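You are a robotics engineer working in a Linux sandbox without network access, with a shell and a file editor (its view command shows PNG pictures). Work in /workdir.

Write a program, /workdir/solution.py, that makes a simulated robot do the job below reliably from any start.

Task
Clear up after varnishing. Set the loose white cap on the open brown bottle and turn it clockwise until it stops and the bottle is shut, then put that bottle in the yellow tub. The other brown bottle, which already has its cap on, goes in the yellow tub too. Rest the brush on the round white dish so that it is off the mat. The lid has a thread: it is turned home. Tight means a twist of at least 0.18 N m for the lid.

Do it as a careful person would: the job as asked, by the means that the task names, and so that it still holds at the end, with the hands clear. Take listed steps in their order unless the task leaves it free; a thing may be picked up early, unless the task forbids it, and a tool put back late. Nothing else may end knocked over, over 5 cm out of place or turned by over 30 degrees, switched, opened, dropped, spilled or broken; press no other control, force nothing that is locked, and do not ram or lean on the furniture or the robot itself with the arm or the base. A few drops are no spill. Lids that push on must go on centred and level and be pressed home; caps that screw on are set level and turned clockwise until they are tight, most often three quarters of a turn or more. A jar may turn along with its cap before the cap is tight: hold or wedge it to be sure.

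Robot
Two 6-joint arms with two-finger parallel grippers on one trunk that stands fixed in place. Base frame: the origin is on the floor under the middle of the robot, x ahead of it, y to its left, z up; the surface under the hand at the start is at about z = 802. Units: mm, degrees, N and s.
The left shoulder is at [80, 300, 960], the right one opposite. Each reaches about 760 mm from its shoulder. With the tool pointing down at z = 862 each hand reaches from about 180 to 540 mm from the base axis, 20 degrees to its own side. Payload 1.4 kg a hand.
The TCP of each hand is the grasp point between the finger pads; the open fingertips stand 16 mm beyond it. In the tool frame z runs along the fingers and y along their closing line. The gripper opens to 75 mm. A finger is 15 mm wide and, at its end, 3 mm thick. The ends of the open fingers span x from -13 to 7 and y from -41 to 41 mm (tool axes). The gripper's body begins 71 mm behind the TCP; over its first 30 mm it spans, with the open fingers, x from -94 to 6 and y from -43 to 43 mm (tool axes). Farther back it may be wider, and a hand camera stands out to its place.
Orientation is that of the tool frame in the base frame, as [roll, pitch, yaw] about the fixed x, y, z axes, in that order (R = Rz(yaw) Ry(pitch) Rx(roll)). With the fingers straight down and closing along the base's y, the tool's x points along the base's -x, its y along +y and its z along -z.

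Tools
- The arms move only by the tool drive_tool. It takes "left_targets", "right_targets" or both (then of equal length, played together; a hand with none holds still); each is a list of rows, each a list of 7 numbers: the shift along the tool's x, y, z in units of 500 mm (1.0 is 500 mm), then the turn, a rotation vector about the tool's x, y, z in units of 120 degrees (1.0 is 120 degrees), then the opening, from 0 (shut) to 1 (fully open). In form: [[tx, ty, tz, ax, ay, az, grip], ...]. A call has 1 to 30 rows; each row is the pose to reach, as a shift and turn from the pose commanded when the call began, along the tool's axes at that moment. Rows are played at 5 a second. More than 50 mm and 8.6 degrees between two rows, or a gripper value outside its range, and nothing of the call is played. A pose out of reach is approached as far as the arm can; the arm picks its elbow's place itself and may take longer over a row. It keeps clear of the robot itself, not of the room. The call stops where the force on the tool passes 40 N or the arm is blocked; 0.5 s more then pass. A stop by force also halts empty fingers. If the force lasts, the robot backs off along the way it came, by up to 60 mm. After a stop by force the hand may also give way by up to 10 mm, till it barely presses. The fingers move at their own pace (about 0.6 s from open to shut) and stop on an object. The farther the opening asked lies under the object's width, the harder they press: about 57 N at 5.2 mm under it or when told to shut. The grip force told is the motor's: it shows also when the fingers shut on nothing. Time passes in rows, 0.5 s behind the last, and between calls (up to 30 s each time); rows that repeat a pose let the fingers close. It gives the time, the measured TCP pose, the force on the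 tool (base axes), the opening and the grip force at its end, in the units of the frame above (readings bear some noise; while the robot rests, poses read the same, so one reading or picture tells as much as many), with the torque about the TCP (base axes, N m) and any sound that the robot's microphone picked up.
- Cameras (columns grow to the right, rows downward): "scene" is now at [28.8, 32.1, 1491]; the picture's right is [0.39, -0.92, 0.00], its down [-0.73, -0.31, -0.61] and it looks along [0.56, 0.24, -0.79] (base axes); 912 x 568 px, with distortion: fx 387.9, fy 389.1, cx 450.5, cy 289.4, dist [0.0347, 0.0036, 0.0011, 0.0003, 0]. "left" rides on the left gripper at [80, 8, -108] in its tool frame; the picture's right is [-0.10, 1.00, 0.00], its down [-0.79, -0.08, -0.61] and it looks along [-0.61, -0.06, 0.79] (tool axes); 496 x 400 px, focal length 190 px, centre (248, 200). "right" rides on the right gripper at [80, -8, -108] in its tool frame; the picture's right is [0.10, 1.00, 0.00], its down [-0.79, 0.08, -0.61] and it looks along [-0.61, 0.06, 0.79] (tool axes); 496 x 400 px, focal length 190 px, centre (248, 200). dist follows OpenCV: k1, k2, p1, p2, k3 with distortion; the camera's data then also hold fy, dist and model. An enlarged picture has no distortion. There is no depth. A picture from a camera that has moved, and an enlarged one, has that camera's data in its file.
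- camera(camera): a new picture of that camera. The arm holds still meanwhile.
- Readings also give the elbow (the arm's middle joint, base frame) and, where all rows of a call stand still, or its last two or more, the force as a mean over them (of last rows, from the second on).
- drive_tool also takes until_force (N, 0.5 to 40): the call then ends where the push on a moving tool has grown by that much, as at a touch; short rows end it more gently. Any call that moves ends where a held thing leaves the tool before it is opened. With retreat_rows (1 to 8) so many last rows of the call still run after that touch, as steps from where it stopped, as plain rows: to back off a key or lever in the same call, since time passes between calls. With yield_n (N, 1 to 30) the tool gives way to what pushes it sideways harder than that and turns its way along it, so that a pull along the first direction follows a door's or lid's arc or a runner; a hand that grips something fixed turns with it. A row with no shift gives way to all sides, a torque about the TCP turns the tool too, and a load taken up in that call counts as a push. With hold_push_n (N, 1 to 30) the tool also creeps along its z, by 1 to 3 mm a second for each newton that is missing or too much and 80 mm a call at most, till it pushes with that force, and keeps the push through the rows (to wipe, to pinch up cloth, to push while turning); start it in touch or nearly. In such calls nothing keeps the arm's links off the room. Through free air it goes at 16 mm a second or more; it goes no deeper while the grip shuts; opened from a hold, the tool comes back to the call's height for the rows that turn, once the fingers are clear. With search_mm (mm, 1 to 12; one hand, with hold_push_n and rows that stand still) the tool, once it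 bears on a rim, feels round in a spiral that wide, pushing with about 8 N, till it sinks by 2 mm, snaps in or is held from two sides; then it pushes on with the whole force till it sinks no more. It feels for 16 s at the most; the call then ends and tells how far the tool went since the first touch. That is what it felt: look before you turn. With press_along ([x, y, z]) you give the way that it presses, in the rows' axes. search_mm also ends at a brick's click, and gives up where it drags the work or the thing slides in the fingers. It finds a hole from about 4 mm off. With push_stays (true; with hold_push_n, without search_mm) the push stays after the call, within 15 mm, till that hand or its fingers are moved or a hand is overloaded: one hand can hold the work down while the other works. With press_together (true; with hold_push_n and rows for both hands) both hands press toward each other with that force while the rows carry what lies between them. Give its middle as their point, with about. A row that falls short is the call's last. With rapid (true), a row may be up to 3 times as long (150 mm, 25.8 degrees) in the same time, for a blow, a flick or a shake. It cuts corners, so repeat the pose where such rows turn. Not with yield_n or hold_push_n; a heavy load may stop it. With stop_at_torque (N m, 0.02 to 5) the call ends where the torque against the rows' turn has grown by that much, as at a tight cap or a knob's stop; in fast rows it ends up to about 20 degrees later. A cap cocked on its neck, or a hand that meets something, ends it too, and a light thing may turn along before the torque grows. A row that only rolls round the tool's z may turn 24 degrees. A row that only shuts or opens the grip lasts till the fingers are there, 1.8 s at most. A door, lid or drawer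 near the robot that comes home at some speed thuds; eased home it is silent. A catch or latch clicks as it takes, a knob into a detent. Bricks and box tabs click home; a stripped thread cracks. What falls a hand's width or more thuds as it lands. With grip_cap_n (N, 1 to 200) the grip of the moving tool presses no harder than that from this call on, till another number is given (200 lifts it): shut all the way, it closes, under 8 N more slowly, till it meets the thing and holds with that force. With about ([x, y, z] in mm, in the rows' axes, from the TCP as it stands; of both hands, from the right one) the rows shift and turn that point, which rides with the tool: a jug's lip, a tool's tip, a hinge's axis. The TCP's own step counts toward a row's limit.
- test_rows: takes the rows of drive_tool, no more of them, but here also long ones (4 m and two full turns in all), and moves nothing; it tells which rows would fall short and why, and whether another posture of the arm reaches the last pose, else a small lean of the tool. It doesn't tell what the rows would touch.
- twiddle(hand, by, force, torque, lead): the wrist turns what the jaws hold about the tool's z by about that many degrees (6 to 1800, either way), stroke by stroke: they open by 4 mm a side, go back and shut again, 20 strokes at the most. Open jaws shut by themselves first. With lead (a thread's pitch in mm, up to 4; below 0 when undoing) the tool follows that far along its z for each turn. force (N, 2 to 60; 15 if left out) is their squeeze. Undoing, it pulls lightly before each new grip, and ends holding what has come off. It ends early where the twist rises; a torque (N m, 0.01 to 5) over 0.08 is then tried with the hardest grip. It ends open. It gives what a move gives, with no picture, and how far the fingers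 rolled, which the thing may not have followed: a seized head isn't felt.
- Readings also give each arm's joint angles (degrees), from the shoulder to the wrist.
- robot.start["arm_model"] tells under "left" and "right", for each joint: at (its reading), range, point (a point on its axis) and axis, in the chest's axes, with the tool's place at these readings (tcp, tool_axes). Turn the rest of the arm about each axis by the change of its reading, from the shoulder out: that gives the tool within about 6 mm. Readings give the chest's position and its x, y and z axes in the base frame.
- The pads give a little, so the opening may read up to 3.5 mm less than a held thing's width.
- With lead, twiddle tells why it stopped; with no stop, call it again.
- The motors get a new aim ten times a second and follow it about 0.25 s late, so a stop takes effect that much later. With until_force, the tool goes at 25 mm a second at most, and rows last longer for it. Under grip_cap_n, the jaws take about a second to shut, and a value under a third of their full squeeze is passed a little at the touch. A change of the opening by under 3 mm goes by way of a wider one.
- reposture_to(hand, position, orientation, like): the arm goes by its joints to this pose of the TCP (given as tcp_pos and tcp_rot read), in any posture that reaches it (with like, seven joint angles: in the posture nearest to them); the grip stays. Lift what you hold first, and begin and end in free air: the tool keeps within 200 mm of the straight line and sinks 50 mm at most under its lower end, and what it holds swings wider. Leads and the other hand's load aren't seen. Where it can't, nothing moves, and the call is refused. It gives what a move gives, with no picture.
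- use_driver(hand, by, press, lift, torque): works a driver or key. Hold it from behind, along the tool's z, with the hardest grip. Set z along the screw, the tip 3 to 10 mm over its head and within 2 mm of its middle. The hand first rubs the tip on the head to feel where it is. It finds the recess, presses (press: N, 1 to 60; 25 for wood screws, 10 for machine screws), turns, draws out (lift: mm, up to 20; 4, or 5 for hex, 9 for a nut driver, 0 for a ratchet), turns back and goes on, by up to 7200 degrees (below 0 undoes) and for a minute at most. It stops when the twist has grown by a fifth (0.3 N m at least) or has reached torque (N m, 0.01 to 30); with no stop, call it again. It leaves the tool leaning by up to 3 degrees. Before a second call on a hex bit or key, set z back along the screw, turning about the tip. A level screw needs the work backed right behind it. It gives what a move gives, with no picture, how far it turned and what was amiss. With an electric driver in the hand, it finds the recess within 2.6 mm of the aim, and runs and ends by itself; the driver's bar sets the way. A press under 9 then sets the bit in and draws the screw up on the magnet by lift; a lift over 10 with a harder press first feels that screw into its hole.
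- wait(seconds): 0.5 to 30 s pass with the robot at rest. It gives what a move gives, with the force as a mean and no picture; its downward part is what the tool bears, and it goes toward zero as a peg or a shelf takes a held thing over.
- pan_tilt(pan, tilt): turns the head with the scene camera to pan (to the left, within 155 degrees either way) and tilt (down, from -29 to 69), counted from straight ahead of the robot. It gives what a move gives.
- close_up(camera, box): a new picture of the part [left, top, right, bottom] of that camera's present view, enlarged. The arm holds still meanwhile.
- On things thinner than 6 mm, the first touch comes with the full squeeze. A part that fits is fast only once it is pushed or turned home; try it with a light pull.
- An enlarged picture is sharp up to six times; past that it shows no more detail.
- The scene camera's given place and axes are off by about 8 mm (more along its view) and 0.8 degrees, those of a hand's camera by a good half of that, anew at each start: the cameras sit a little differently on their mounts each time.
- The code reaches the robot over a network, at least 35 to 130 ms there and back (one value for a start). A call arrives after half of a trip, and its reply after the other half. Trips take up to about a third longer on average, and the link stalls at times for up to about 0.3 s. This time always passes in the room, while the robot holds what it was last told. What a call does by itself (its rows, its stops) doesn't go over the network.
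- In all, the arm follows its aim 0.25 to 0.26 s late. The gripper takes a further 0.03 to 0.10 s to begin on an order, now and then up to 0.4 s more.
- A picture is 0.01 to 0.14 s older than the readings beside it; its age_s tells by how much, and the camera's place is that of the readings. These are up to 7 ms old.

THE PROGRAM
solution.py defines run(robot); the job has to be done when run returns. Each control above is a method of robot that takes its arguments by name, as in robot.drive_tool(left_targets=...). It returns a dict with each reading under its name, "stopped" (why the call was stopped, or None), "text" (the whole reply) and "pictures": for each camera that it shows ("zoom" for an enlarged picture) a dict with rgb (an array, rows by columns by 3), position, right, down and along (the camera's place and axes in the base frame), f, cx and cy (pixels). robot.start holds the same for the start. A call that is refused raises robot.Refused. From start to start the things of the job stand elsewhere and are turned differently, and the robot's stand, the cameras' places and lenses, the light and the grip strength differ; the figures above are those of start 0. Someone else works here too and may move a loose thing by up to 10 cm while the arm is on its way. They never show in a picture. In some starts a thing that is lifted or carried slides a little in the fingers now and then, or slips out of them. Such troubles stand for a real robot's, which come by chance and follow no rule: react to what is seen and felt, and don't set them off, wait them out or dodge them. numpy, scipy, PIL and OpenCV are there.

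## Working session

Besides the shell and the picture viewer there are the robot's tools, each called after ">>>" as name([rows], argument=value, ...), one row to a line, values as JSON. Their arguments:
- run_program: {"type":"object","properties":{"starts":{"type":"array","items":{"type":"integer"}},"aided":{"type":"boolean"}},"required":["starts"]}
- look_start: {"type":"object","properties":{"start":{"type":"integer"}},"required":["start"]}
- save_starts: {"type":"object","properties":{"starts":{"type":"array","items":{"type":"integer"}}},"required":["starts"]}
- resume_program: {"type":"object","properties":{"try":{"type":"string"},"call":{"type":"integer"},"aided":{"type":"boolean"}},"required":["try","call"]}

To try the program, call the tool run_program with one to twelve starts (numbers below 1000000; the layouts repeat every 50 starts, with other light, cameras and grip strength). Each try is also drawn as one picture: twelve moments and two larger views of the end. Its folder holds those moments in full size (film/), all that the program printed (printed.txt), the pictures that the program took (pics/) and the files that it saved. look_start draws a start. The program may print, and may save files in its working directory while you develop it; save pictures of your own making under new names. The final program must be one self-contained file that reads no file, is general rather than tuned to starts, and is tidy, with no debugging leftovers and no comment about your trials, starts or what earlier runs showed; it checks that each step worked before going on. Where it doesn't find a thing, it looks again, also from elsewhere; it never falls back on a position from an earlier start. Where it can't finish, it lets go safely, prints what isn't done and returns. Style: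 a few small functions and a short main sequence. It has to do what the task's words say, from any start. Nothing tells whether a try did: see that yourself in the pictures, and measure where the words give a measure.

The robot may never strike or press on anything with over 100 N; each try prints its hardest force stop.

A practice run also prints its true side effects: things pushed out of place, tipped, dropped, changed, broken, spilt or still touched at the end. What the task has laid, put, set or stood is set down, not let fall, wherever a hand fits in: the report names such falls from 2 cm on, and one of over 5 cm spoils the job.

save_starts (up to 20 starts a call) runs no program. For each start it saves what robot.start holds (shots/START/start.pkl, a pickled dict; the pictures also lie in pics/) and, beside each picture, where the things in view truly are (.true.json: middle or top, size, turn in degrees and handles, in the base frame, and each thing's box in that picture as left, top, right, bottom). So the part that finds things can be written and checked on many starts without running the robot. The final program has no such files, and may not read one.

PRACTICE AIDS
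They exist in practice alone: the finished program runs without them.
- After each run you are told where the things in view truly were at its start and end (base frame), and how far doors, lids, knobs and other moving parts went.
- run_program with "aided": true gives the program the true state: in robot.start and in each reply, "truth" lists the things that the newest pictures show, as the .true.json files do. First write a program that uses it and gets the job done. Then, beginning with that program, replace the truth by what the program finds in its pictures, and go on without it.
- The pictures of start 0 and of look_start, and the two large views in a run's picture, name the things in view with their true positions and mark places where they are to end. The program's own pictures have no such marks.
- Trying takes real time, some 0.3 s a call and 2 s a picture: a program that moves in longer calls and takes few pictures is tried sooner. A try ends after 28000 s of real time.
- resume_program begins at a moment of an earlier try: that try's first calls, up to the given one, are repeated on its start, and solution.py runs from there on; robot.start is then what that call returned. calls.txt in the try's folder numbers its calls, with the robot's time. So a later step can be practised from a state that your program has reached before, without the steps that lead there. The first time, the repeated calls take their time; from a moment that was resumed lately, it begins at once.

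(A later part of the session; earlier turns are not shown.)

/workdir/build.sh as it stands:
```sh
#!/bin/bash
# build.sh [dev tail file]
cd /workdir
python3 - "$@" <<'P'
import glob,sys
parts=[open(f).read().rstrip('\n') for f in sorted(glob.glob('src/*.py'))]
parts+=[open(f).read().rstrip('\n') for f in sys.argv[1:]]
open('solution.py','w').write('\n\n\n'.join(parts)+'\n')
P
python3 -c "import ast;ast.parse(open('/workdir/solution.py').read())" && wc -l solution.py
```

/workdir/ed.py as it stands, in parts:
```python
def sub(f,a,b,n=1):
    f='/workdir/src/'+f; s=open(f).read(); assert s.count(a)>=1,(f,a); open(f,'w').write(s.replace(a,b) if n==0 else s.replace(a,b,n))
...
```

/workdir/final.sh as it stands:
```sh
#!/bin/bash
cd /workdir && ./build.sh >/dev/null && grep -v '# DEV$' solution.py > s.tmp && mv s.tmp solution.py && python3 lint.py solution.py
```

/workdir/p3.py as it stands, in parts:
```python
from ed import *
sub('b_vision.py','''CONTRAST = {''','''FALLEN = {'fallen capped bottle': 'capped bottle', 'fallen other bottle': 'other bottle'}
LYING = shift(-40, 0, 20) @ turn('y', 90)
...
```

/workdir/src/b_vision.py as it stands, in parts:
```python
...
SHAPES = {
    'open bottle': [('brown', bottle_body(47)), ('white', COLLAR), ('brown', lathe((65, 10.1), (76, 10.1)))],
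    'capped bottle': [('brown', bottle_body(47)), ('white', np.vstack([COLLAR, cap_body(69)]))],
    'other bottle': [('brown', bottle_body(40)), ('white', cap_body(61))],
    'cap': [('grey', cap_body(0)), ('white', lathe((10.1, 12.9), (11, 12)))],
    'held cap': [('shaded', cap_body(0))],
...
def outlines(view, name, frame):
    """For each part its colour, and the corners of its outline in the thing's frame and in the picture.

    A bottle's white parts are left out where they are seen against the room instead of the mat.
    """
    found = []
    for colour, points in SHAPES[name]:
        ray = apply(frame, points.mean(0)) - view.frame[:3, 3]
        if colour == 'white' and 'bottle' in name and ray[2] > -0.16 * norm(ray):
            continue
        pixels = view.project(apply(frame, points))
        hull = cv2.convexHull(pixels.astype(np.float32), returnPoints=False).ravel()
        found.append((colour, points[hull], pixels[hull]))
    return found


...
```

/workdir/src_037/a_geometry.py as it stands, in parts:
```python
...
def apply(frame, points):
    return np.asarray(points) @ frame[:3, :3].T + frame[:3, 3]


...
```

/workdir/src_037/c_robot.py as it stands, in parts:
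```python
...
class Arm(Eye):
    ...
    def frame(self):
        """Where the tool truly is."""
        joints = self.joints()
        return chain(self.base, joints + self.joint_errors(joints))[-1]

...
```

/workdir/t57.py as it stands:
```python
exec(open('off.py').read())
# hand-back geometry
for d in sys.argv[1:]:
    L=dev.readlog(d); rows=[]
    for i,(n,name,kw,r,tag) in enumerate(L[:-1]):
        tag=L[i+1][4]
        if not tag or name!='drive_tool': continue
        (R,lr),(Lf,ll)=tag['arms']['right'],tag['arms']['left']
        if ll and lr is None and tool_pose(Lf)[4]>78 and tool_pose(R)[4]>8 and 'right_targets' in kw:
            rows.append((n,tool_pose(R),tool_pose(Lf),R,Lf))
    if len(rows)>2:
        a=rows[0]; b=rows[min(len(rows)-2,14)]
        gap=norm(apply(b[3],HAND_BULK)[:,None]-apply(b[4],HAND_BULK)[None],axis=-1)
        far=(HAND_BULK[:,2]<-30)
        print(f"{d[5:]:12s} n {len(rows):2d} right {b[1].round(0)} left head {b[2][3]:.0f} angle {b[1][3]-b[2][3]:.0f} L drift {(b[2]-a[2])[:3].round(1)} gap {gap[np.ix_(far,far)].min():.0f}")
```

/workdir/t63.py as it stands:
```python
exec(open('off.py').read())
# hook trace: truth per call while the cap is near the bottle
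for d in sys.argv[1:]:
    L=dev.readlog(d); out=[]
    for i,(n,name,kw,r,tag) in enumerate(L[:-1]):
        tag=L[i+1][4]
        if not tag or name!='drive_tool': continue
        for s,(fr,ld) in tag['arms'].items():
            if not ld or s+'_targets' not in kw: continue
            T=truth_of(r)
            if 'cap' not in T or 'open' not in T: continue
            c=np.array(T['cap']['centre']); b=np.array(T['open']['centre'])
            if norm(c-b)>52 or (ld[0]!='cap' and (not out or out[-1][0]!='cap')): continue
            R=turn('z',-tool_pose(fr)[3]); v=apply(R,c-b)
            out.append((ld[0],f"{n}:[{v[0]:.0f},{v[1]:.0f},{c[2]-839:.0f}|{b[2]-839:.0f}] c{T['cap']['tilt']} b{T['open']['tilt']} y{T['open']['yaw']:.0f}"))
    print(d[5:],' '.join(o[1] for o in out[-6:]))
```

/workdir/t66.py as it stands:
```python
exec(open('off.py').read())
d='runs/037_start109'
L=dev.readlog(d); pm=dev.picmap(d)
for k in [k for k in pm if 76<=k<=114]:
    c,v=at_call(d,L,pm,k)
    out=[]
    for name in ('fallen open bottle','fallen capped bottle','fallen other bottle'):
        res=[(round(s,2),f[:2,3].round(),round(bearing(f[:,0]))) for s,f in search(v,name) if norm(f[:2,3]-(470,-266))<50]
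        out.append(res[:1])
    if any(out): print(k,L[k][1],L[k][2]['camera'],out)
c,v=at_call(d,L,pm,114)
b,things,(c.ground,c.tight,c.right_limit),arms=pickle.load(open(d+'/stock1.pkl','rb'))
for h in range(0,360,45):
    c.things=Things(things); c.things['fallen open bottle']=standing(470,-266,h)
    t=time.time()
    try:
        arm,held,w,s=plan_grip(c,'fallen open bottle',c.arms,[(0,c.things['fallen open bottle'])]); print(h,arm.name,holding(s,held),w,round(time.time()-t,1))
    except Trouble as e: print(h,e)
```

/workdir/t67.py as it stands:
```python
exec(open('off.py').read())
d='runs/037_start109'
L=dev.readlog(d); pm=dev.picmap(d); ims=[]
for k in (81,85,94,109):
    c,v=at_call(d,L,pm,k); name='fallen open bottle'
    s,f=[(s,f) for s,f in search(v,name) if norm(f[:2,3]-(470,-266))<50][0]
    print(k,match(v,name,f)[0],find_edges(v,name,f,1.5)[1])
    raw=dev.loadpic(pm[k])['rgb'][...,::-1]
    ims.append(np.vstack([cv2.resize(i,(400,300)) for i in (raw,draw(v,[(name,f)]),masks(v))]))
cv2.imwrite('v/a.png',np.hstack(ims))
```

View /workdir/v/a.png

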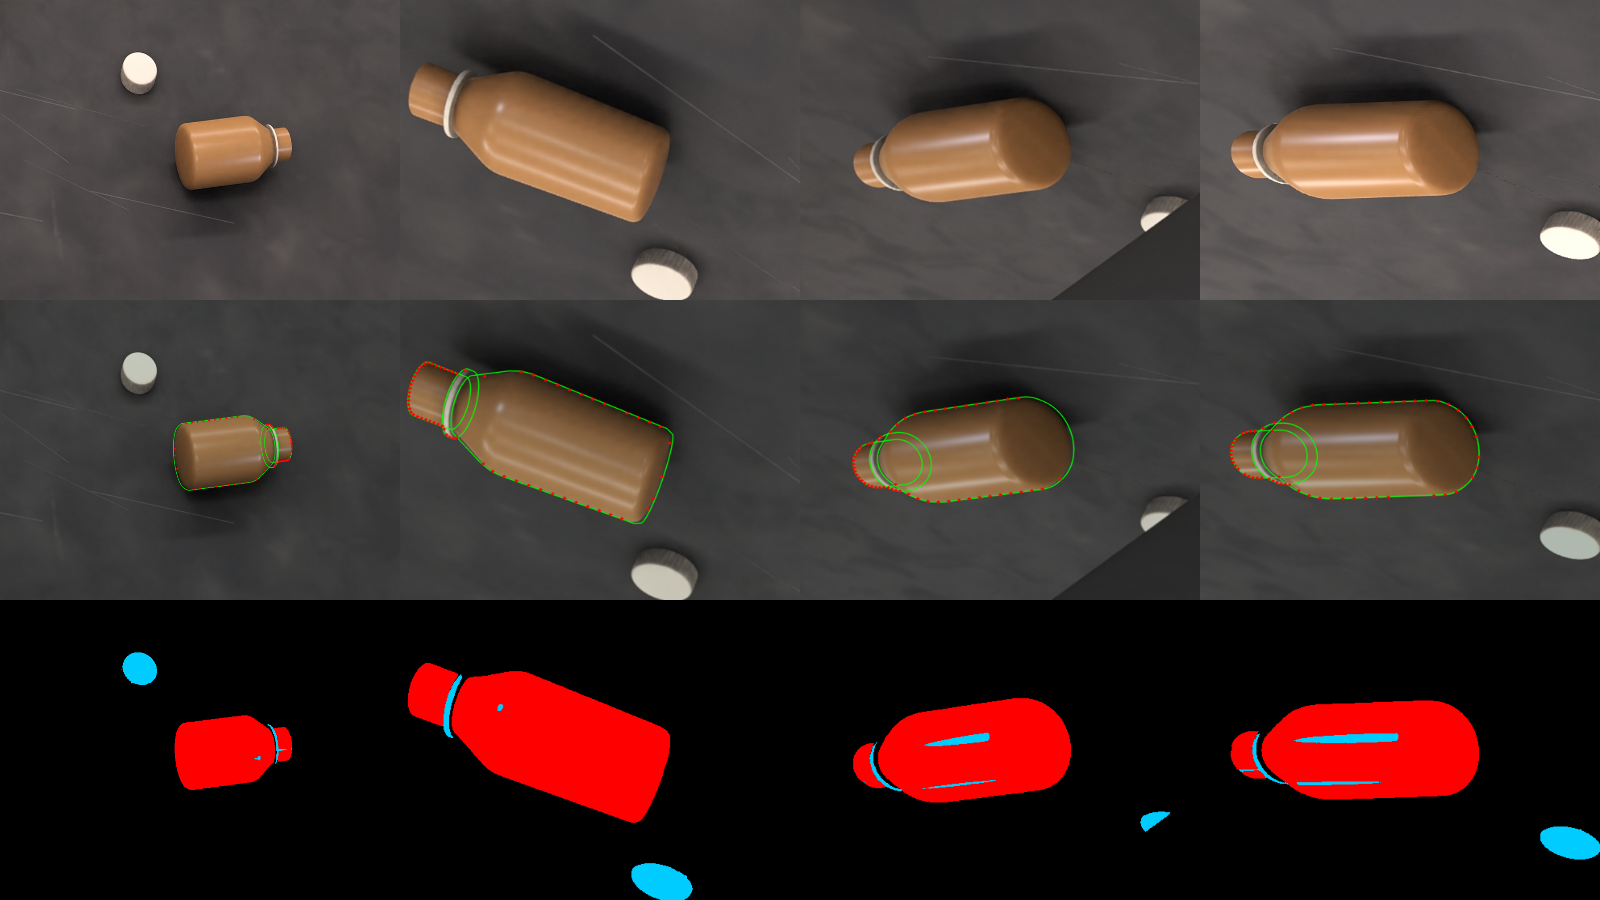

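```bash
cd /workdir && python3 - <<'E'
from ed import *
sub('b_vision.py','''    """For each part its colour, and the corners of its outline in the thing's frame and in the picture.
''','''    """For each part, from far to near, its colour and its outline's corners in the thing's frame and in the picture.
''')
sub('b_vision.py','''    found = []
    for colour, points in SHAPES[name]:
        ray = apply(frame, points.mean(0)) - view.frame[:3, 3]
''','''    found, rays = [], [apply(frame, points.mean(0)) - view.frame[:3, 3] for _, points in SHAPES[name]]
    for ray, (colour, points) in sorted(zip(rays, SHAPES[name]), key=lambda part: -norm(part[0])):
''')
E
python3 t66.py 2>&1 | head -19 | sed 's/np.float64//g; s/array//g'; python3 t67.py
```

```text
76 camera scene [[((0.65), ([ 468., -270.]), -83)], [((0.46), ([ 468., -269.]), -83)], [((0.29), ([ 464., -237.]), 96)]]
81 close_up scene [[((0.76), ([ 467., -269.]), -83)], [((0.44), ([ 467., -270.]), -83)], [((0.21), ([ 464., -241.]), 97)]]
82 close_up scene [[((0.82), ([ 467., -269.]), -83)], [((0.43), ([ 467., -270.]), -83)], [((0.25), ([ 463., -239.]), 97)]]
84 camera right [[((0.79), ([ 468., -270.]), -82)], [((0.29), ([ 465., -244.]), 97)], [((0.3), ([ 465., -245.]), 97)]]
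85 close_up right [[((0.84), ([ 467., -269.]), -83)], [((0.23), ([ 465., -250.]), 97)], [((0.28), ([ 464., -245.]), 97)]]
87 camera right [[((0.57), ([ 466., -269.]), -83)], [((0.25), ([ 461., -230.]), 97)], [((0.63), ([ 466., -269.]), -83)]]
91 close_up right [[((0.58), ([ 466., -268.]), -83)], [((0.54), ([ 466., -267.]), -83)], [((0.62), ([ 466., -269.]), -83)]]
93 camera right [[((0.79), ([ 472., -271.]), -82)], [((0.62), ([ 472., -271.]), -82)], [((0.51), ([ 472., -274.]), -83)]]
94 close_up right [[((0.85), ([ 471., -269.]), -83)], [((0.45), ([ 471., -271.]), -83)], [((0.4), ([ 471., -271.]), -83)]]
100 camera left [[((0.15), ([ 461., -263.]), -59)], [((0.11), ([ 459., -263.]), -60)], [((0.26), ([ 469., -274.]), -82)]]
102 camera left [[((0.77), ([ 465., -268.]), -83)], [((0.56), ([ 465., -268.]), -83)], [((0.73), ([ 465., -271.]), -83)]]
103 close_up left [[((0.73), ([ 465., -268.]), -83)], [((0.61), ([ 465., -268.]), -83)], [((0.58), ([ 465., -268.]), -83)]]
104 close_up left [[((0.62), ([ 465., -268.]), -83)], [((0.55), ([ 465., -268.]), -83)], [((0.52), ([ 465., -268.]), -83)]]
105 close_up left [[((0.65), ([ 465., -268.]), -83)], [((0.61), ([ 465., -268.]), -83)], [((0.54), ([ 465., -268.]), -83)]]
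106 close_up left [[((0.65), ([ 465., -268.]), -83)], [((0.53), ([ 465., -268.]), -83)], [((0.49), ([ 465., -268.]), -83)]]
108 camera left [[((0.88), ([ 471., -274.]), -83)], [((0.64), ([ 471., -274.]), -83)], [((0.42), ([ 472., -279.]), -83)]]
109 close_up left [[((0.89), ([ 471., -273.]), -83)], [((0.57), ([ 471., -274.]), -83)], [((0.44), ([ 471., -274.]), -83)]]
111 camera left [[((0.79), ([ 471., -269.]), -82)], [((0.59), ([ 471., -269.]), -82)], [((0.69), ([ 471., -271.]), -82)]]
112 close_up left [[((0.62), ([ 471., -269.]), -82)], [((0.59), ([ 471., -269.]), -82)], [((0.44), ([ 471., -269.]), -82)]]
81 0.9545059499933146 0.76
85 0.957786722321606 0.8380952380952381
94 0.9059383578303624 0.8539325842696629
109 0.8851573190664437 0.9333333333333333
```

```bash
cd /workdir && ./final.sh && ./build.sh exp/head.py; python3 t63.py runs/037_* | cut -c1-200; grep -H "hook\|Trouble" runs/037_start1{00,01,02,03,04,05,06,07,08,10,11}/dbg.txt | cut -c1-150;  python3 t57.py runs/037_*
```

```text
1520 lines; 163 functions; longest (29, 'find_edges')
unused top []
1596 solution.py
037_start100 69:[-5,2,51|0] c17 b0 y77 70:[-5,2,45|0] c18 b0 y77 71:[0,0,47|1] c18 b3 y77 72:[2,-0,42|1] c2 b2 y78 73:[1,-1,40|1] c2 b2 y78 74:[1,-1,40|1] c2 b2 y78
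037_start101 72:[-4,1,46|0] c16 b0 y125 73:[-5,2,45|0] c16 b0 y125 74:[1,0,46|1] c16 b2 y125 75:[2,1,43|1] c4 b2 y126 76:[2,-0,40|1] c4 b4 y126 77:[2,-0,40|1] c3 b3 y126
037_start102 81:[-8,-2,44|0] c20 b0 y-72 82:[-8,-2,43|0] c20 b0 y-72 83:[-1,-0,43|1] c20 b1 y-72 84:[1,0,42|0] c1 b0 y-73 85:[-1,-0,40|1] c1 b1 y-73 86:[-1,-0,40|1] c1 b1 y-73
037_start103 71:[-6,4,45|1] c21 b0 y95 72:[-1,2,44|1] c21 b2 y95 73:[-1,-0,40|1] c1 b1 y96 74:[0,0,40|1] c1 b1 y96 75:[0,0,39|0] c1 b1 y96
037_start104 70:[-6,-1,44|0] c20 b0 y18 71:[0,0,45|1] c20 b2 y18 72:[1,-0,43|1] c11 b2 y18 73:[1,-1,42|1] c1 b1 y18 74:[-1,-0,40|1] c0 b0 y18 75:[-1,-0,39|0] c1 b1 y18
037_start105 78:[-8,-1,47|0] c20 b0 y-63 79:[-8,-1,46|0] c20 b0 y-63 80:[-2,-0,44|0] c19 b0 y-63 81:[1,-0,42|1] c0 b1 y-63 82:[0,0,39|0] c0 b0 y-63 83:[-0,1,39|0] c0 b0 y-63
037_start106 71:[-8,-0,43|0] c20 b0 y17 72:[-7,0,44|0] c21 b0 y17 73:[-0,-1,45|1] c21 b2 y17 74:[-0,1,41|2] c1 b1 y-11 75:[-1,-1,40|1] c1 b1 y-12 76:[-1,-1,40|1] c1 b1 y-12
037_start107 73:[-8,-1,44|0] c20 b0 y72 74:[-8,-1,45|0] c20 b0 y72 75:[-1,-1,44|1] c20 b1 y72 76:[1,-1,43|1] c1 b1 y71 77:[-0,1,40|1] c1 b1 y71 78:[-0,1,40|1] c1 b1 y71
037_start108 76:[-8,1,43|0] c21 b0 y48 77:[-8,1,43|0] c21 b0 y48 78:[-1,0,44|1] c21 b2 y48 79:[0,0,41|1] c1 b0 y48 80:[-1,-0,40|1] c1 b1 y48 81:[-1,-1,40|1] c1 b1 y48
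037_start109 
037_start110 69:[-8,1,46|0] c20 b0 y-106 70:[-7,-0,46|0] c20 b0 y-106 71:[-1,2,46|1] c20 b2 y-106 72:[2,1,44|1] c1 b2 y-106 73:[0,0,39|1] c0 b0 y-106 74:[0,0,40|1] c1 b0 y-106
037_start111 73:[-9,1,44|0] c20 b0 y173 74:[-8,-1,45|0] c21 b0 y173 75:[-2,1,43|1] c20 b0 y173 76:[0,0,40|0] c1 b0 y171 77:[0,0,40|1] c1 b1 y170 78:[-1,1,40|1] c1 b1 y170
runs/037_start100/dbg.txt:   hook (0, 0, 0) [ 1.37 -0.9  -3.63]
runs/037_start101/dbg.txt:   hook (0, 0, 0) [ 0.24 -0.01 -4.16]
runs/037_start102/dbg.txt:   hook (0, 0, 0) [ 1.71  0.22 -4.33]
runs/037_start103/dbg.txt:   hook (0, 0, 0) [ 0.76 -1.09 -4.09]
runs/037_start104/dbg.txt:   hook (0, 0, 0) [ 1.01 -0.52 -3.76]
runs/037_start105/dbg.txt:   hook (0, 0, 0) [ 2.02 -0.66 -3.95]
runs/037_start106/dbg.txt:   hook (0, 0, 0) [ 1.11 -1.5  -3.4 ]
runs/037_start107/dbg.txt:   hook (0, 0, 0) [ 0.67 -0.61 -4.72]
runs/037_start108/dbg.txt:   hook (0, 0, 0) [ 1.3  -1.29 -4.38]
runs/037_start110/dbg.txt:   hook (0, 0, 0) [ 0.7   0.5  -5.97]
runs/037_start111/dbg.txt:   hook (0, 0, 0) [ 1.41 -1.48 -4.06]
037_start100 n  7 right [ 372. -220.  962.   60.   72.] left head -76 angle 136 L drift [-2.  -1.2 -3.5] gap 46
037_start101 n  6 right [ 374. -214.  959.   45.   30.] left head -75 angle 120 L drift [-3.3 -1.  -6.7] gap 25
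037_start102 n  9 right [ 376. -214.  961.   45.   72.] left head -75 angle 120 L drift [-1.4  1.4 -6. ] gap 30
037_start103 n  6 right [ 374. -219.  962.   45.   72.] left head -75 angle 120 L drift [-2.4  1.2 -4.3] gap 33
037_start104 n  8 right [ 374. -214.  973.   45.   50.] left head -76 angle 121 L drift [-0.2 -1.1 -0.9] gap 31
037_start105 n  5 right [ 373. -220.  993.   45.   44.] left head -75 angle 120 L drift [ 0.1 -0.6 -0.6] gap 48
037_start106 n  7 right [ 375. -218.  959.   60.   58.] left head -76 angle 135 L drift [-1.6 -1.  -4.7] gap 40
037_start107 n  6 right [ 370. -217.  960.   45.   58.] left head -76 angle 120 L drift [-1.4  0.1 -5.5] gap 31
037_start108 n  6 right [ 374. -214.  959.   60.   58.] left head -76 angle 136 L drift [-0.6  0.6 -6.9] gap 38
037_start110 n  6 right [ 372. -219.  968.   45.   50.] left head -75 angle 120 L drift [-1.1 -1.5 -2. ] gap 34
037_start111 n  6 right [ 373. -220.  954.   45.   65.] left head -75 angle 120 L drift [-2.5 -0.5 -6.9] gap 29
```

>>> run_program(starts=[109,112,113,114,115,116,117,118,119,120,121,122], aided=true)

```text
start 109: the program ran to its end; ended at 409 s after 257 calls; force stops 0; side effects: none; picture: runs/039_start109/film.png
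truly, at the start (base frame, mm): varnish bottle middle [445.0, -148.0, 839.0], turned -42.0 degrees; yellow parts tub middle [673.0, -70.0, 829.0], turned 149.0 degrees; varnish bottle middle [479.0, -20.0, 835.0], turned -90.0 degrees; glue brush middle [419.0, 175.0, 808.0], turned -21.0 degrees; glue dish middle [618.0, 250.0, 816.0], turned 22.0 degrees; lid middle [599.0, -260.0, 807.0], turned -90.0 degrees; lid middle [479.0, -20.0, 867.0], turned -90.0 degrees; long spacer block middle [570.0, -536.0, 825.0], turned -90.0 degrees; taped riser block middle [602.0, 562.0, 881.0], turned -90.0 degrees; short stop block middle [585.0, 638.0, 980.0], turned -110.0 degrees
truly, at the end (base frame, mm): varnish bottle middle [652.0, -41.0, 843.0], turned -56.0 degrees; yellow parts tub middle [673.0, -70.0, 829.0], turned 149.0 degrees; varnish bottle middle [692.0, -100.0, 839.0], turned -120.0 degrees; glue brush middle [606.0, 251.0, 835.0], turned 1.0 degrees; glue dish middle [618.0, 250.0, 816.0], turned 22.0 degrees; long spacer block middle [570.0, -536.0, 825.0], turned -90.0 degrees

start 112: the program ran to its end; ended at 405 s after 244 calls; force stops 0; side effects: none; picture: runs/039_start112/film.png
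truly, at the start (base frame, mm): varnish bottle middle [520.0, -136.0, 839.0], turned -159.0 degrees; yellow parts tub middle [630.0, 62.0, 829.0], turned 17.0 degrees; varnish bottle middle [460.0, -3.0, 835.0], turned -90.0 degrees; glue brush middle [382.0, 96.0, 808.0], turned -83.0 degrees; glue dish middle [654.0, 214.0, 816.0], turned 131.0 degrees; lid middle [580.0, -243.0, 807.0], turned -90.0 degrees; long spacer block middle [620.0, -486.0, 825.0], turned -90.0 degrees; lid middle [460.0, -3.0, 867.0], turned -90.0 degrees; taped riser block middle [652.0, 612.0, 881.0], turned -90.0 degrees
truly, at the end (base frame, mm): varnish bottle middle [598.0, 36.0, 843.0], turned -142.0 degrees; yellow parts tub middle [630.0, 62.0, 829.0], turned 17.0 degrees; varnish bottle middle [652.0, 87.0, 839.0], turned -74.0 degrees; glue brush middle [636.0, 221.0, 835.0], turned -14.0 degrees; glue dish middle [654.0, 214.0, 816.0], turned 131.0 degrees

start 113: the program ran to its end; ended at 492 s after 305 calls; force stops 0; side effects: none; picture: runs/039_start113/film.png
truly, at the start (base frame, mm): varnish bottle middle [445.0, -68.0, 839.0], turned -52.0 degrees; yellow parts tub middle [703.0, 185.0, 829.0], turned -62.0 degrees; varnish bottle middle [515.0, 80.0, 835.0], turned -90.0 degrees; glue brush middle [419.0, 153.0, 808.0], turned 69.0 degrees; glue dish middle [626.0, 441.0, 816.0], turned -122.0 degrees; lid middle [515.0, 80.0, 867.0], turned -90.0 degrees; lid middle [635.0, -160.0, 807.0], turned -90.0 degrees; taped riser block middle [602.0, 662.0, 881.0], turned -90.0 degrees
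truly, at the end (base frame, mm): varnish bottle middle [698.0, 218.0, 843.0], turned -45.0 degrees; yellow parts tub middle [703.0, 185.0, 829.0], turned -62.0 degrees; varnish bottle middle [702.0, 150.0, 839.0], turned -123.0 degrees; glue brush middle [616.0, 436.0, 835.0], turned 30.0 degrees; glue dish middle [626.0, 441.0, 816.0], turned -122.0 degrees; long spacer block middle [570.0, -436.0, 825.0], turned -90.0 degrees

start 114: the program ran to its end; ended at 452 s after 277 calls; force stops 0; side effects: none; picture: runs/039_start114/film.png
truly, at the start (base frame, mm): varnish bottle middle [471.0, -218.0, 839.0], turned 118.0 degrees; yellow parts tub middle [725.0, -19.0, 829.0], turned -91.0 degrees; varnish bottle middle [460.0, 0.0, 835.0], turned -90.0 degrees; glue brush middle [389.0, 169.0, 808.0], turned 171.0 degrees; glue dish middle [573.0, 347.0, 816.0], turned 164.0 degrees; lid middle [460.0, 0.0, 867.0], turned -90.0 degrees; long spacer block middle [620.0, -336.0, 825.0], turned -90.0 degrees; lid middle [580.0, -240.0, 807.0], turned -90.0 degrees
truly, at the end (base frame, mm): varnish bottle middle [705.0, -48.0, 843.0], turned 164.0 degrees; yellow parts tub middle [725.0, -19.0, 829.0], turned -91.0 degrees; varnish bottle middle [707.0, 15.0, 839.0], turned -119.0 degrees; glue brush middle [583.0, 347.0, 835.0], turned -167.0 degrees; glue dish middle [573.0, 347.0, 816.0], turned 164.0 degrees; long spacer block middle [620.0, -336.0, 825.0], turned -90.0 degrees

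start 115: the program ran to its end; ended at 483 s after 328 calls; force stops 0; side effects: none; picture: runs/039_start115/film.png
truly, at the start (base frame, mm): varnish bottle middle [452.0, -131.0, 839.0], turned 38.0 degrees; yellow parts tub middle [754.0, -10.0, 829.0], turned -68.0 degrees; varnish bottle middle [517.0, 30.0, 835.0], turned -90.0 degrees; glue brush middle [448.0, 222.0, 808.0], turned 2.0 degrees; glue dish middle [610.0, 262.0, 816.0], turned -133.0 degrees; long spacer block middle [520.0, -486.0, 825.0], turned -90.0 degrees; lid middle [637.0, -210.0, 807.0], turned -90.0 degrees; lid middle [517.0, 30.0, 867.0], turned -90.0 degrees; taped riser block middle [552.0, 612.0, 881.0], turned -90.0 degrees
truly, at the end (base frame, mm): varnish bottle middle [718.0, -53.0, 843.0], turned 47.0 degrees; yellow parts tub middle [731.0, -20.0, 829.0], turned -79.0 degrees; varnish bottle middle [699.0, 14.0, 839.0], turned -78.0 degrees; glue brush middle [599.0, 260.0, 835.0], turned -1.0 degrees; glue dish middle [610.0, 262.0, 816.0], turned -133.0 degrees; long spacer block middle [520.0, -486.0, 825.0], turned -90.0 degrees; taped riser block middle [552.0, 612.0, 881.0], turned -90.0 degrees; short stop block middle [535.0, 688.0, 980.0], turned -110.0 degrees
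Trouble: the left arm did not get there: stopped in row 10 (left hand): the held thing left the tool; the commanded pose is now the measured one

start 116: the program ran to its end; ended at 393 s after 238 calls; force stops 0; side effects: none; picture: runs/039_start116/film.png
truly, at the start (base frame, mm): varnish bottle middle [426.0, -7.0, 839.0], turned -126.0 degrees; yellow parts tub middle [588.0, 95.0, 829.0], turned -86.0 degrees; varnish bottle middle [410.0, 213.0, 835.0], turned -90.0 degrees; glue brush middle [414.0, 466.0, 808.0], turned 53.0 degrees; glue dish middle [559.0, 375.0, 816.0], turned -138.0 degrees; lid middle [410.0, 213.0, 867.0], turned -90.0 degrees; long spacer block middle [570.0, -486.0, 825.0], turned -90.0 degrees; lid middle [530.0, -27.0, 807.0], turned -90.0 degrees; taped riser block middle [602.0, 612.0, 881.0], turned -90.0 degrees
truly, at the end (base frame, mm): varnish bottle middle [572.0, 60.0, 843.0], turned -123.0 degrees; yellow parts tub middle [588.0, 95.0, 829.0], turned -86.0 degrees; varnish bottle middle [592.0, 133.0, 839.0], turned -159.0 degrees; glue brush middle [541.0, 363.0, 835.0], turned 27.0 degrees; glue dish middle [559.0, 375.0, 816.0], turned -138.0 degrees; long spacer block middle [570.0, -486.0, 825.0], turned -90.0 degrees

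start 117: the program ran to its end; ended at 396 s after 240 calls; force stops 0; side effects: none; picture: runs/039_start117/film.png
truly, at the start (base frame, mm): varnish bottle middle [418.0, -245.0, 839.0], turned -111.0 degrees; yellow parts tub middle [707.0, -10.0, 829.0], turned 178.0 degrees; varnish bottle middle [438.0, 30.0, 835.0], turned -90.0 degrees; glue brush middle [449.0, 195.0, 808.0], turned -90.0 degrees; glue dish middle [649.0, 214.0, 816.0], turned -105.0 degrees; lid middle [558.0, -210.0, 807.0], turned -90.0 degrees; lid middle [438.0, 30.0, 867.0], turned -90.0 degrees; taped riser block middle [702.0, 612.0, 881.0], turned -90.0 degrees
truly, at the end (base frame, mm): varnish bottle middle [671.0, 3.0, 843.0], turned -90.0 degrees; yellow parts tub middle [707.0, -10.0, 829.0], turned 178.0 degrees; varnish bottle middle [732.0, -28.0, 839.0], turned -123.0 degrees; glue brush middle [642.0, 215.0, 836.0], turned -14.0 degrees; glue dish middle [649.0, 214.0, 816.0], turned -105.0 degrees

start 118: the program ran to its end; ended at 395 s after 247 calls; force stops 0; side effects: none; picture: runs/039_start118/film.png
truly, at the start (base frame, mm): varnish bottle middle [411.0, 24.0, 839.0], turned -1.0 degrees; yellow parts tub middle [613.0, 61.0, 829.0], turned 70.0 degrees; varnish bottle middle [410.0, 146.0, 835.0], turned -90.0 degrees; glue brush middle [401.0, 258.0, 808.0], turned -6.0 degrees; glue dish middle [517.0, 349.0, 816.0], turned -16.0 degrees; lid middle [410.0, 146.0, 867.0], turned -90.0 degrees; lid middle [530.0, -94.0, 807.0], turned -90.0 degrees; long spacer block middle [570.0, -486.0, 825.0], turned -90.0 degrees; taped riser block middle [602.0, 612.0, 881.0], turned -90.0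 degrees
truly, at the end (base frame, mm): varnish bottle middle [581.0, 34.0, 843.0], turned 4.0 degrees; yellow parts tub middle [613.0, 61.0, 829.0], turned 70.0 degrees; varnish bottle middle [602.0, 100.0, 839.0], turned -35.0 degrees; glue brush middle [504.0, 348.0, 835.0], turned 16.0 degrees; glue dish middle [517.0, 349.0, 816.0], turned -16.0 degrees; long spacer block middle [570.0, -486.0, 825.0], turned -90.0 degrees

start 119: the program ran to its end; ended at 425 s after 258 calls; force stops 0; side effects: none; picture: runs/039_start119/film.png
truly, at the start (base frame, mm): varnish bottle middle [457.0, -78.0, 839.0], turned 8.0 degrees; yellow parts tub middle [730.0, 20.0, 829.0], turned 125.0 degrees; varnish bottle middle [467.0, 80.0, 835.0], turned -90.0 degrees; glue brush middle [410.0, 225.0, 808.0], turned -162.0 degrees; glue dish middle [678.0, 275.0, 816.0], turned 89.0 degrees; long spacer block middle [520.0, -436.0, 825.0], turned -90.0 degrees; lid middle [467.0, 80.0, 867.0], turned -90.0 degrees; lid middle [587.0, -160.0, 807.0], turned -90.0 degrees; taped riser block middle [552.0, 662.0, 881.0], turned -90.0 degrees
truly, at the end (base frame, mm): varnish bottle middle [734.0, -14.0, 843.0], turned -9.0 degrees; yellow parts tub middle [730.0, 20.0, 829.0], turned 125.0 degrees; varnish bottle middle [696.0, 38.0, 839.0], turned -130.0 degrees; glue brush middle [674.0, 276.0, 836.0], turned -180.0 degrees; glue dish middle [678.0, 275.0, 816.0], turned 89.0 degrees; long spacer block middle [520.0, -436.0, 825.0], turned -90.0 degrees

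start 120: the program ran to its end; ended at 422 s after 268 calls; force stops 0; side effects: none; picture: runs/039_start120/film.png
truly, at the start (base frame, mm): varnish bottle middle [476.0, -404.0, 839.0], turned -83.0 degrees; yellow parts tub middle [698.0, -150.0, 829.0], turned 113.0 degrees; varnish bottle middle [460.0, -127.0, 835.0], turned -90.0 degrees; glue brush middle [446.0, 26.0, 808.0], turned -61.0 degrees; glue dish middle [561.0, 209.0, 816.0], turned -14.0 degrees; taped riser block middle [652.0, 562.0, 881.0], turned -90.0 degrees; long spacer block middle [620.0, -536.0, 825.0], turned -90.0 degrees; lid middle [460.0, -127.0, 867.0], turned -90.0 degrees; lid middle [580.0, -367.0, 807.0], turned -90.0 degrees
truly, at the end (base frame, mm): varnish bottle middle [665.0, -123.0, 843.0], turned -10.0 degrees; yellow parts tub middle [698.0, -150.0, 829.0], turned 113.0 degrees; varnish bottle middle [694.0, -187.0, 839.0], turned -52.0 degrees; glue brush middle [550.0, 213.0, 835.0], turned -14.0 degrees; glue dish middle [561.0, 209.0, 816.0], turned -14.0 degrees

start 121: the program ran to its end; ended at 427 s after 276 calls; force stops 0; side effects: none; picture: runs/039_start121/film.png
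truly, at the start (base frame, mm): varnish bottle middle [415.0, -252.0, 839.0], turned -71.0 degrees; yellow parts tub middle [608.0, 13.0, 829.0], turned 39.0 degrees; varnish bottle middle [372.0, 30.0, 835.0], turned -90.0 degrees; glue brush middle [374.0, 195.0, 808.0], turned 81.0 degrees; glue dish middle [585.0, 291.0, 816.0], turned -74.0 degrees; lid middle [492.0, -210.0, 807.0], turned -90.0 degrees; lid middle [372.0, 30.0, 867.0], turned -90.0 degrees; long spacer block middle [620.0, -486.0, 825.0], turned -90.0 degrees; taped riser block middle [652.0, 612.0, 881.0], turned -90.0 degrees
truly, at the end (base frame, mm): varnish bottle middle [584.0, -23.0, 843.0], turned -71.0 degrees; yellow parts tub middle [608.0, 13.0, 829.0], turned 39.0 degrees; varnish bottle middle [616.0, 45.0, 839.0], turned -23.0 degrees; glue brush middle [592.0, 294.0, 836.0], turned -179.0 degrees; glue dish middle [585.0, 291.0, 816.0], turned -74.0 degrees; lid middle [584.0, -23.0, 879.0], turned 30.0 degrees

start 122: the program ran to its end; ended at 394 s after 255 calls; force stops 0; side effects: none; picture: runs/039_start122/film.png
truly, at the start (base frame, mm): varnish bottle middle [405.0, -76.0, 839.0], turned 68.0 degrees; yellow parts tub middle [673.0, -86.0, 829.0], turned -123.0 degrees; varnish bottle middle [410.0, -11.0, 835.0], turned -90.0 degrees; glue brush middle [374.0, 165.0, 808.0], turned -121.0 degrees; glue dish middle [568.0, 227.0, 816.0], turned 8.0 degrees; lid middle [530.0, -251.0, 807.0], turned -90.0 degrees; long spacer block middle [570.0, -486.0, 825.0], turned -90.0 degrees; lid middle [410.0, -11.0, 867.0], turned -90.0 degrees; taped riser block middle [602.0, 612.0, 881.0], turned -90.0 degrees; short stop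 block middle [585.0, 688.0, 980.0], turned -110.0 degrees
truly, at the end (base frame, mm): varnish bottle middle [666.0, -123.0, 843.0], turned 19.0 degrees; yellow parts tub middle [673.0, -86.0, 829.0], turned -123.0 degrees; varnish bottle middle [677.0, -49.0, 839.0], turned -79.0 degrees; glue brush middle [580.0, 225.0, 835.0], turned 164.0 degrees; glue dish middle [568.0, 227.0, 816.0], turned 8.0 degrees; long spacer block middle [570.0, -486.0, 825.0], turned -90.0 degrees
```

```bash
cd /workdir && ls && cat build.sh final.sh && wc -l src/*.py && ls exp && cat exp/head.py && cat exp/e_fall.py
```

```text
__pycache__
an.py
build.sh
capviews.pkl
dbg.sh
dev.py
ed.py
exp
final.sh
lib0.py
lint.py
mont.py
o1.txt
o2.txt
off.py
p1.py
p2.py
p3.py
p4.py
p5.py
pics
runs
scan.py
shots
solution.py
src
src_017
src_020
src_021
src_024
src_030
src_036
src_037
start0
summ.py
summ2.py
t1.py
t10.py
t11.py
t12.py
t13.py
t14.py
t15.py
t16.py
t17.py
t18.py
t19.py
t2.py
t20.py
t21.py
t22.py
t23.py
t24.py
t25.py
t26.py
t27.py
t28.py
t29.py
t3.py
t30.py
t31.py
t32.py
t33.py
t34.py
t35.py
t36.py
t37.py
t38.py
t39.py
t4.py
t40.py
t41.py
t42.py
t43.py
t44.py
t45.py
t46.py
t47.py
t48.py
t49.py
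t5.py
t50.py
t51.py
t52.py
t53.py
t54.py
t55.py
t56.py
t57.py
t58.py
t59.py
t6.py
t60.py
t61.py
t62.py
t63.py
t64.py
t65.py
t66.py
t67.py
t7.py
t8.py
t9.py
v
vis0.py
#!/bin/bash
# build.sh [dev tail file]
cd /workdir
python3 - "$@" <<'P'
import glob,sys
parts=[open(f).read().rstrip('\n') for f in sorted(glob.glob('src/*.py'))]
parts+=[open(f).read().rstrip('\n') for f in sys.argv[1:]]
open('solution.py','w').write('\n\n\n'.join(parts)+'\n')
P
python3 -c "import ast;ast.parse(open('/workdir/solution.py').read())" && wc -l solution.py
#!/bin/bash
cd /workdir && ./build.sh >/dev/null && grep -v '# DEV$' solution.py > s.tmp && mv s.tmp solution.py && python3 lint.py solution.py
  106 src/a_geometry.py
  284 src/b_vision.py
  238 src/c_robot.py
  262 src/d_sensing.py
  199 src/e_planning.py
  388 src/f_skills.py
   67 src/g_main.py
 1544 total
e1.py
e2.py
e3.py
e4.py
e5.py
e6.py
e7.py
e8.py
e_fall.py
e_hook.py
e_lev.py
e_replay.py
e_sync.py
head.py
import sys, pickle, time
sys.path.insert(0, '/workdir')
import dev
np.set_printoptions(precision=2, suppress=True, linewidth=220)


def save_state(cell, name):
    pickle.dump((cell.belief.__dict__, dict(cell.things), (cell.ground, cell.tight, cell.right_limit), [(a.sent, a.opening, a.load) for a in cell.arms]), open(name + '.pkl', 'wb'))
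    print('STATE', name, 'after call', cell.robot.n)


def load_state(cell, path):
    b, cell.things, (cell.ground, cell.tight, cell.right_limit), arms = pickle.load(open(path, 'rb'))
    cell.belief.__dict__.update(b)
    cell.things = Things(cell.things)
    for a, x in zip(cell.arms, arms):
        a.sent, a.opening, a.load = x


def show(arm, tag=''):
    q = arm.joints()
    print(f"{tag:10s} t{arm.cell.now['clock']:.1f} pose", arm.pose(), 'lag', solve_joints(arm.base, arm.sent) - q, 'F', arm.read('wrist_force'), 'M', arm.read('wrist_torque'),
          'gap', arm.read('finger_gap'), arm.cell.now['stopped'] or '', [l for l in arm.cell.now['text'].split('\n') if not l.startswith(('left', 'right', 'chest', 'head', 'clock'))] or '')


def truth(cell, camera='scene', box=None):
    r = cell.call('close_up', camera=camera, box=box) if box else cell.call('camera', camera=camera)
    for t in r.get('truth', []):
        if t['name'] in ('lid', 'varnish bottle'):
            print('    ', t['name'], t['size'], t['centre'], 'yaw', t['yaw'], 'tilt', t['tilt'], t['foot_top_z'], {k: v for k, v in t.items() if k not in ('name', 'size', 'centre', 'yaw', 'tilt', 'foot_top_z', 'box')} or '')
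    return r


_print, _dbg = print, open('dbg.txt', 'w')


def print(*a, **k):
    _print(*a, **k, file=_dbg, flush=True)
    if a and str(a[0]).startswith(('Trouble', 'Not done')):
        _print(*[str(x)[:150] for x in a])
def get_ready(cell):
    load_state(cell, '/workdir/runs/021_start11/stock1.pkl')
    arm = pick(cell, 'other bottle')
    pose = arm.pose()
    arm.go(pose + (-30, 20, -50, 0, -28), step=20)
    arm.load = None
    arm.grip(60)
    park(arm)
    cell.things['other bottle'] = standing(*pose[:2])
```

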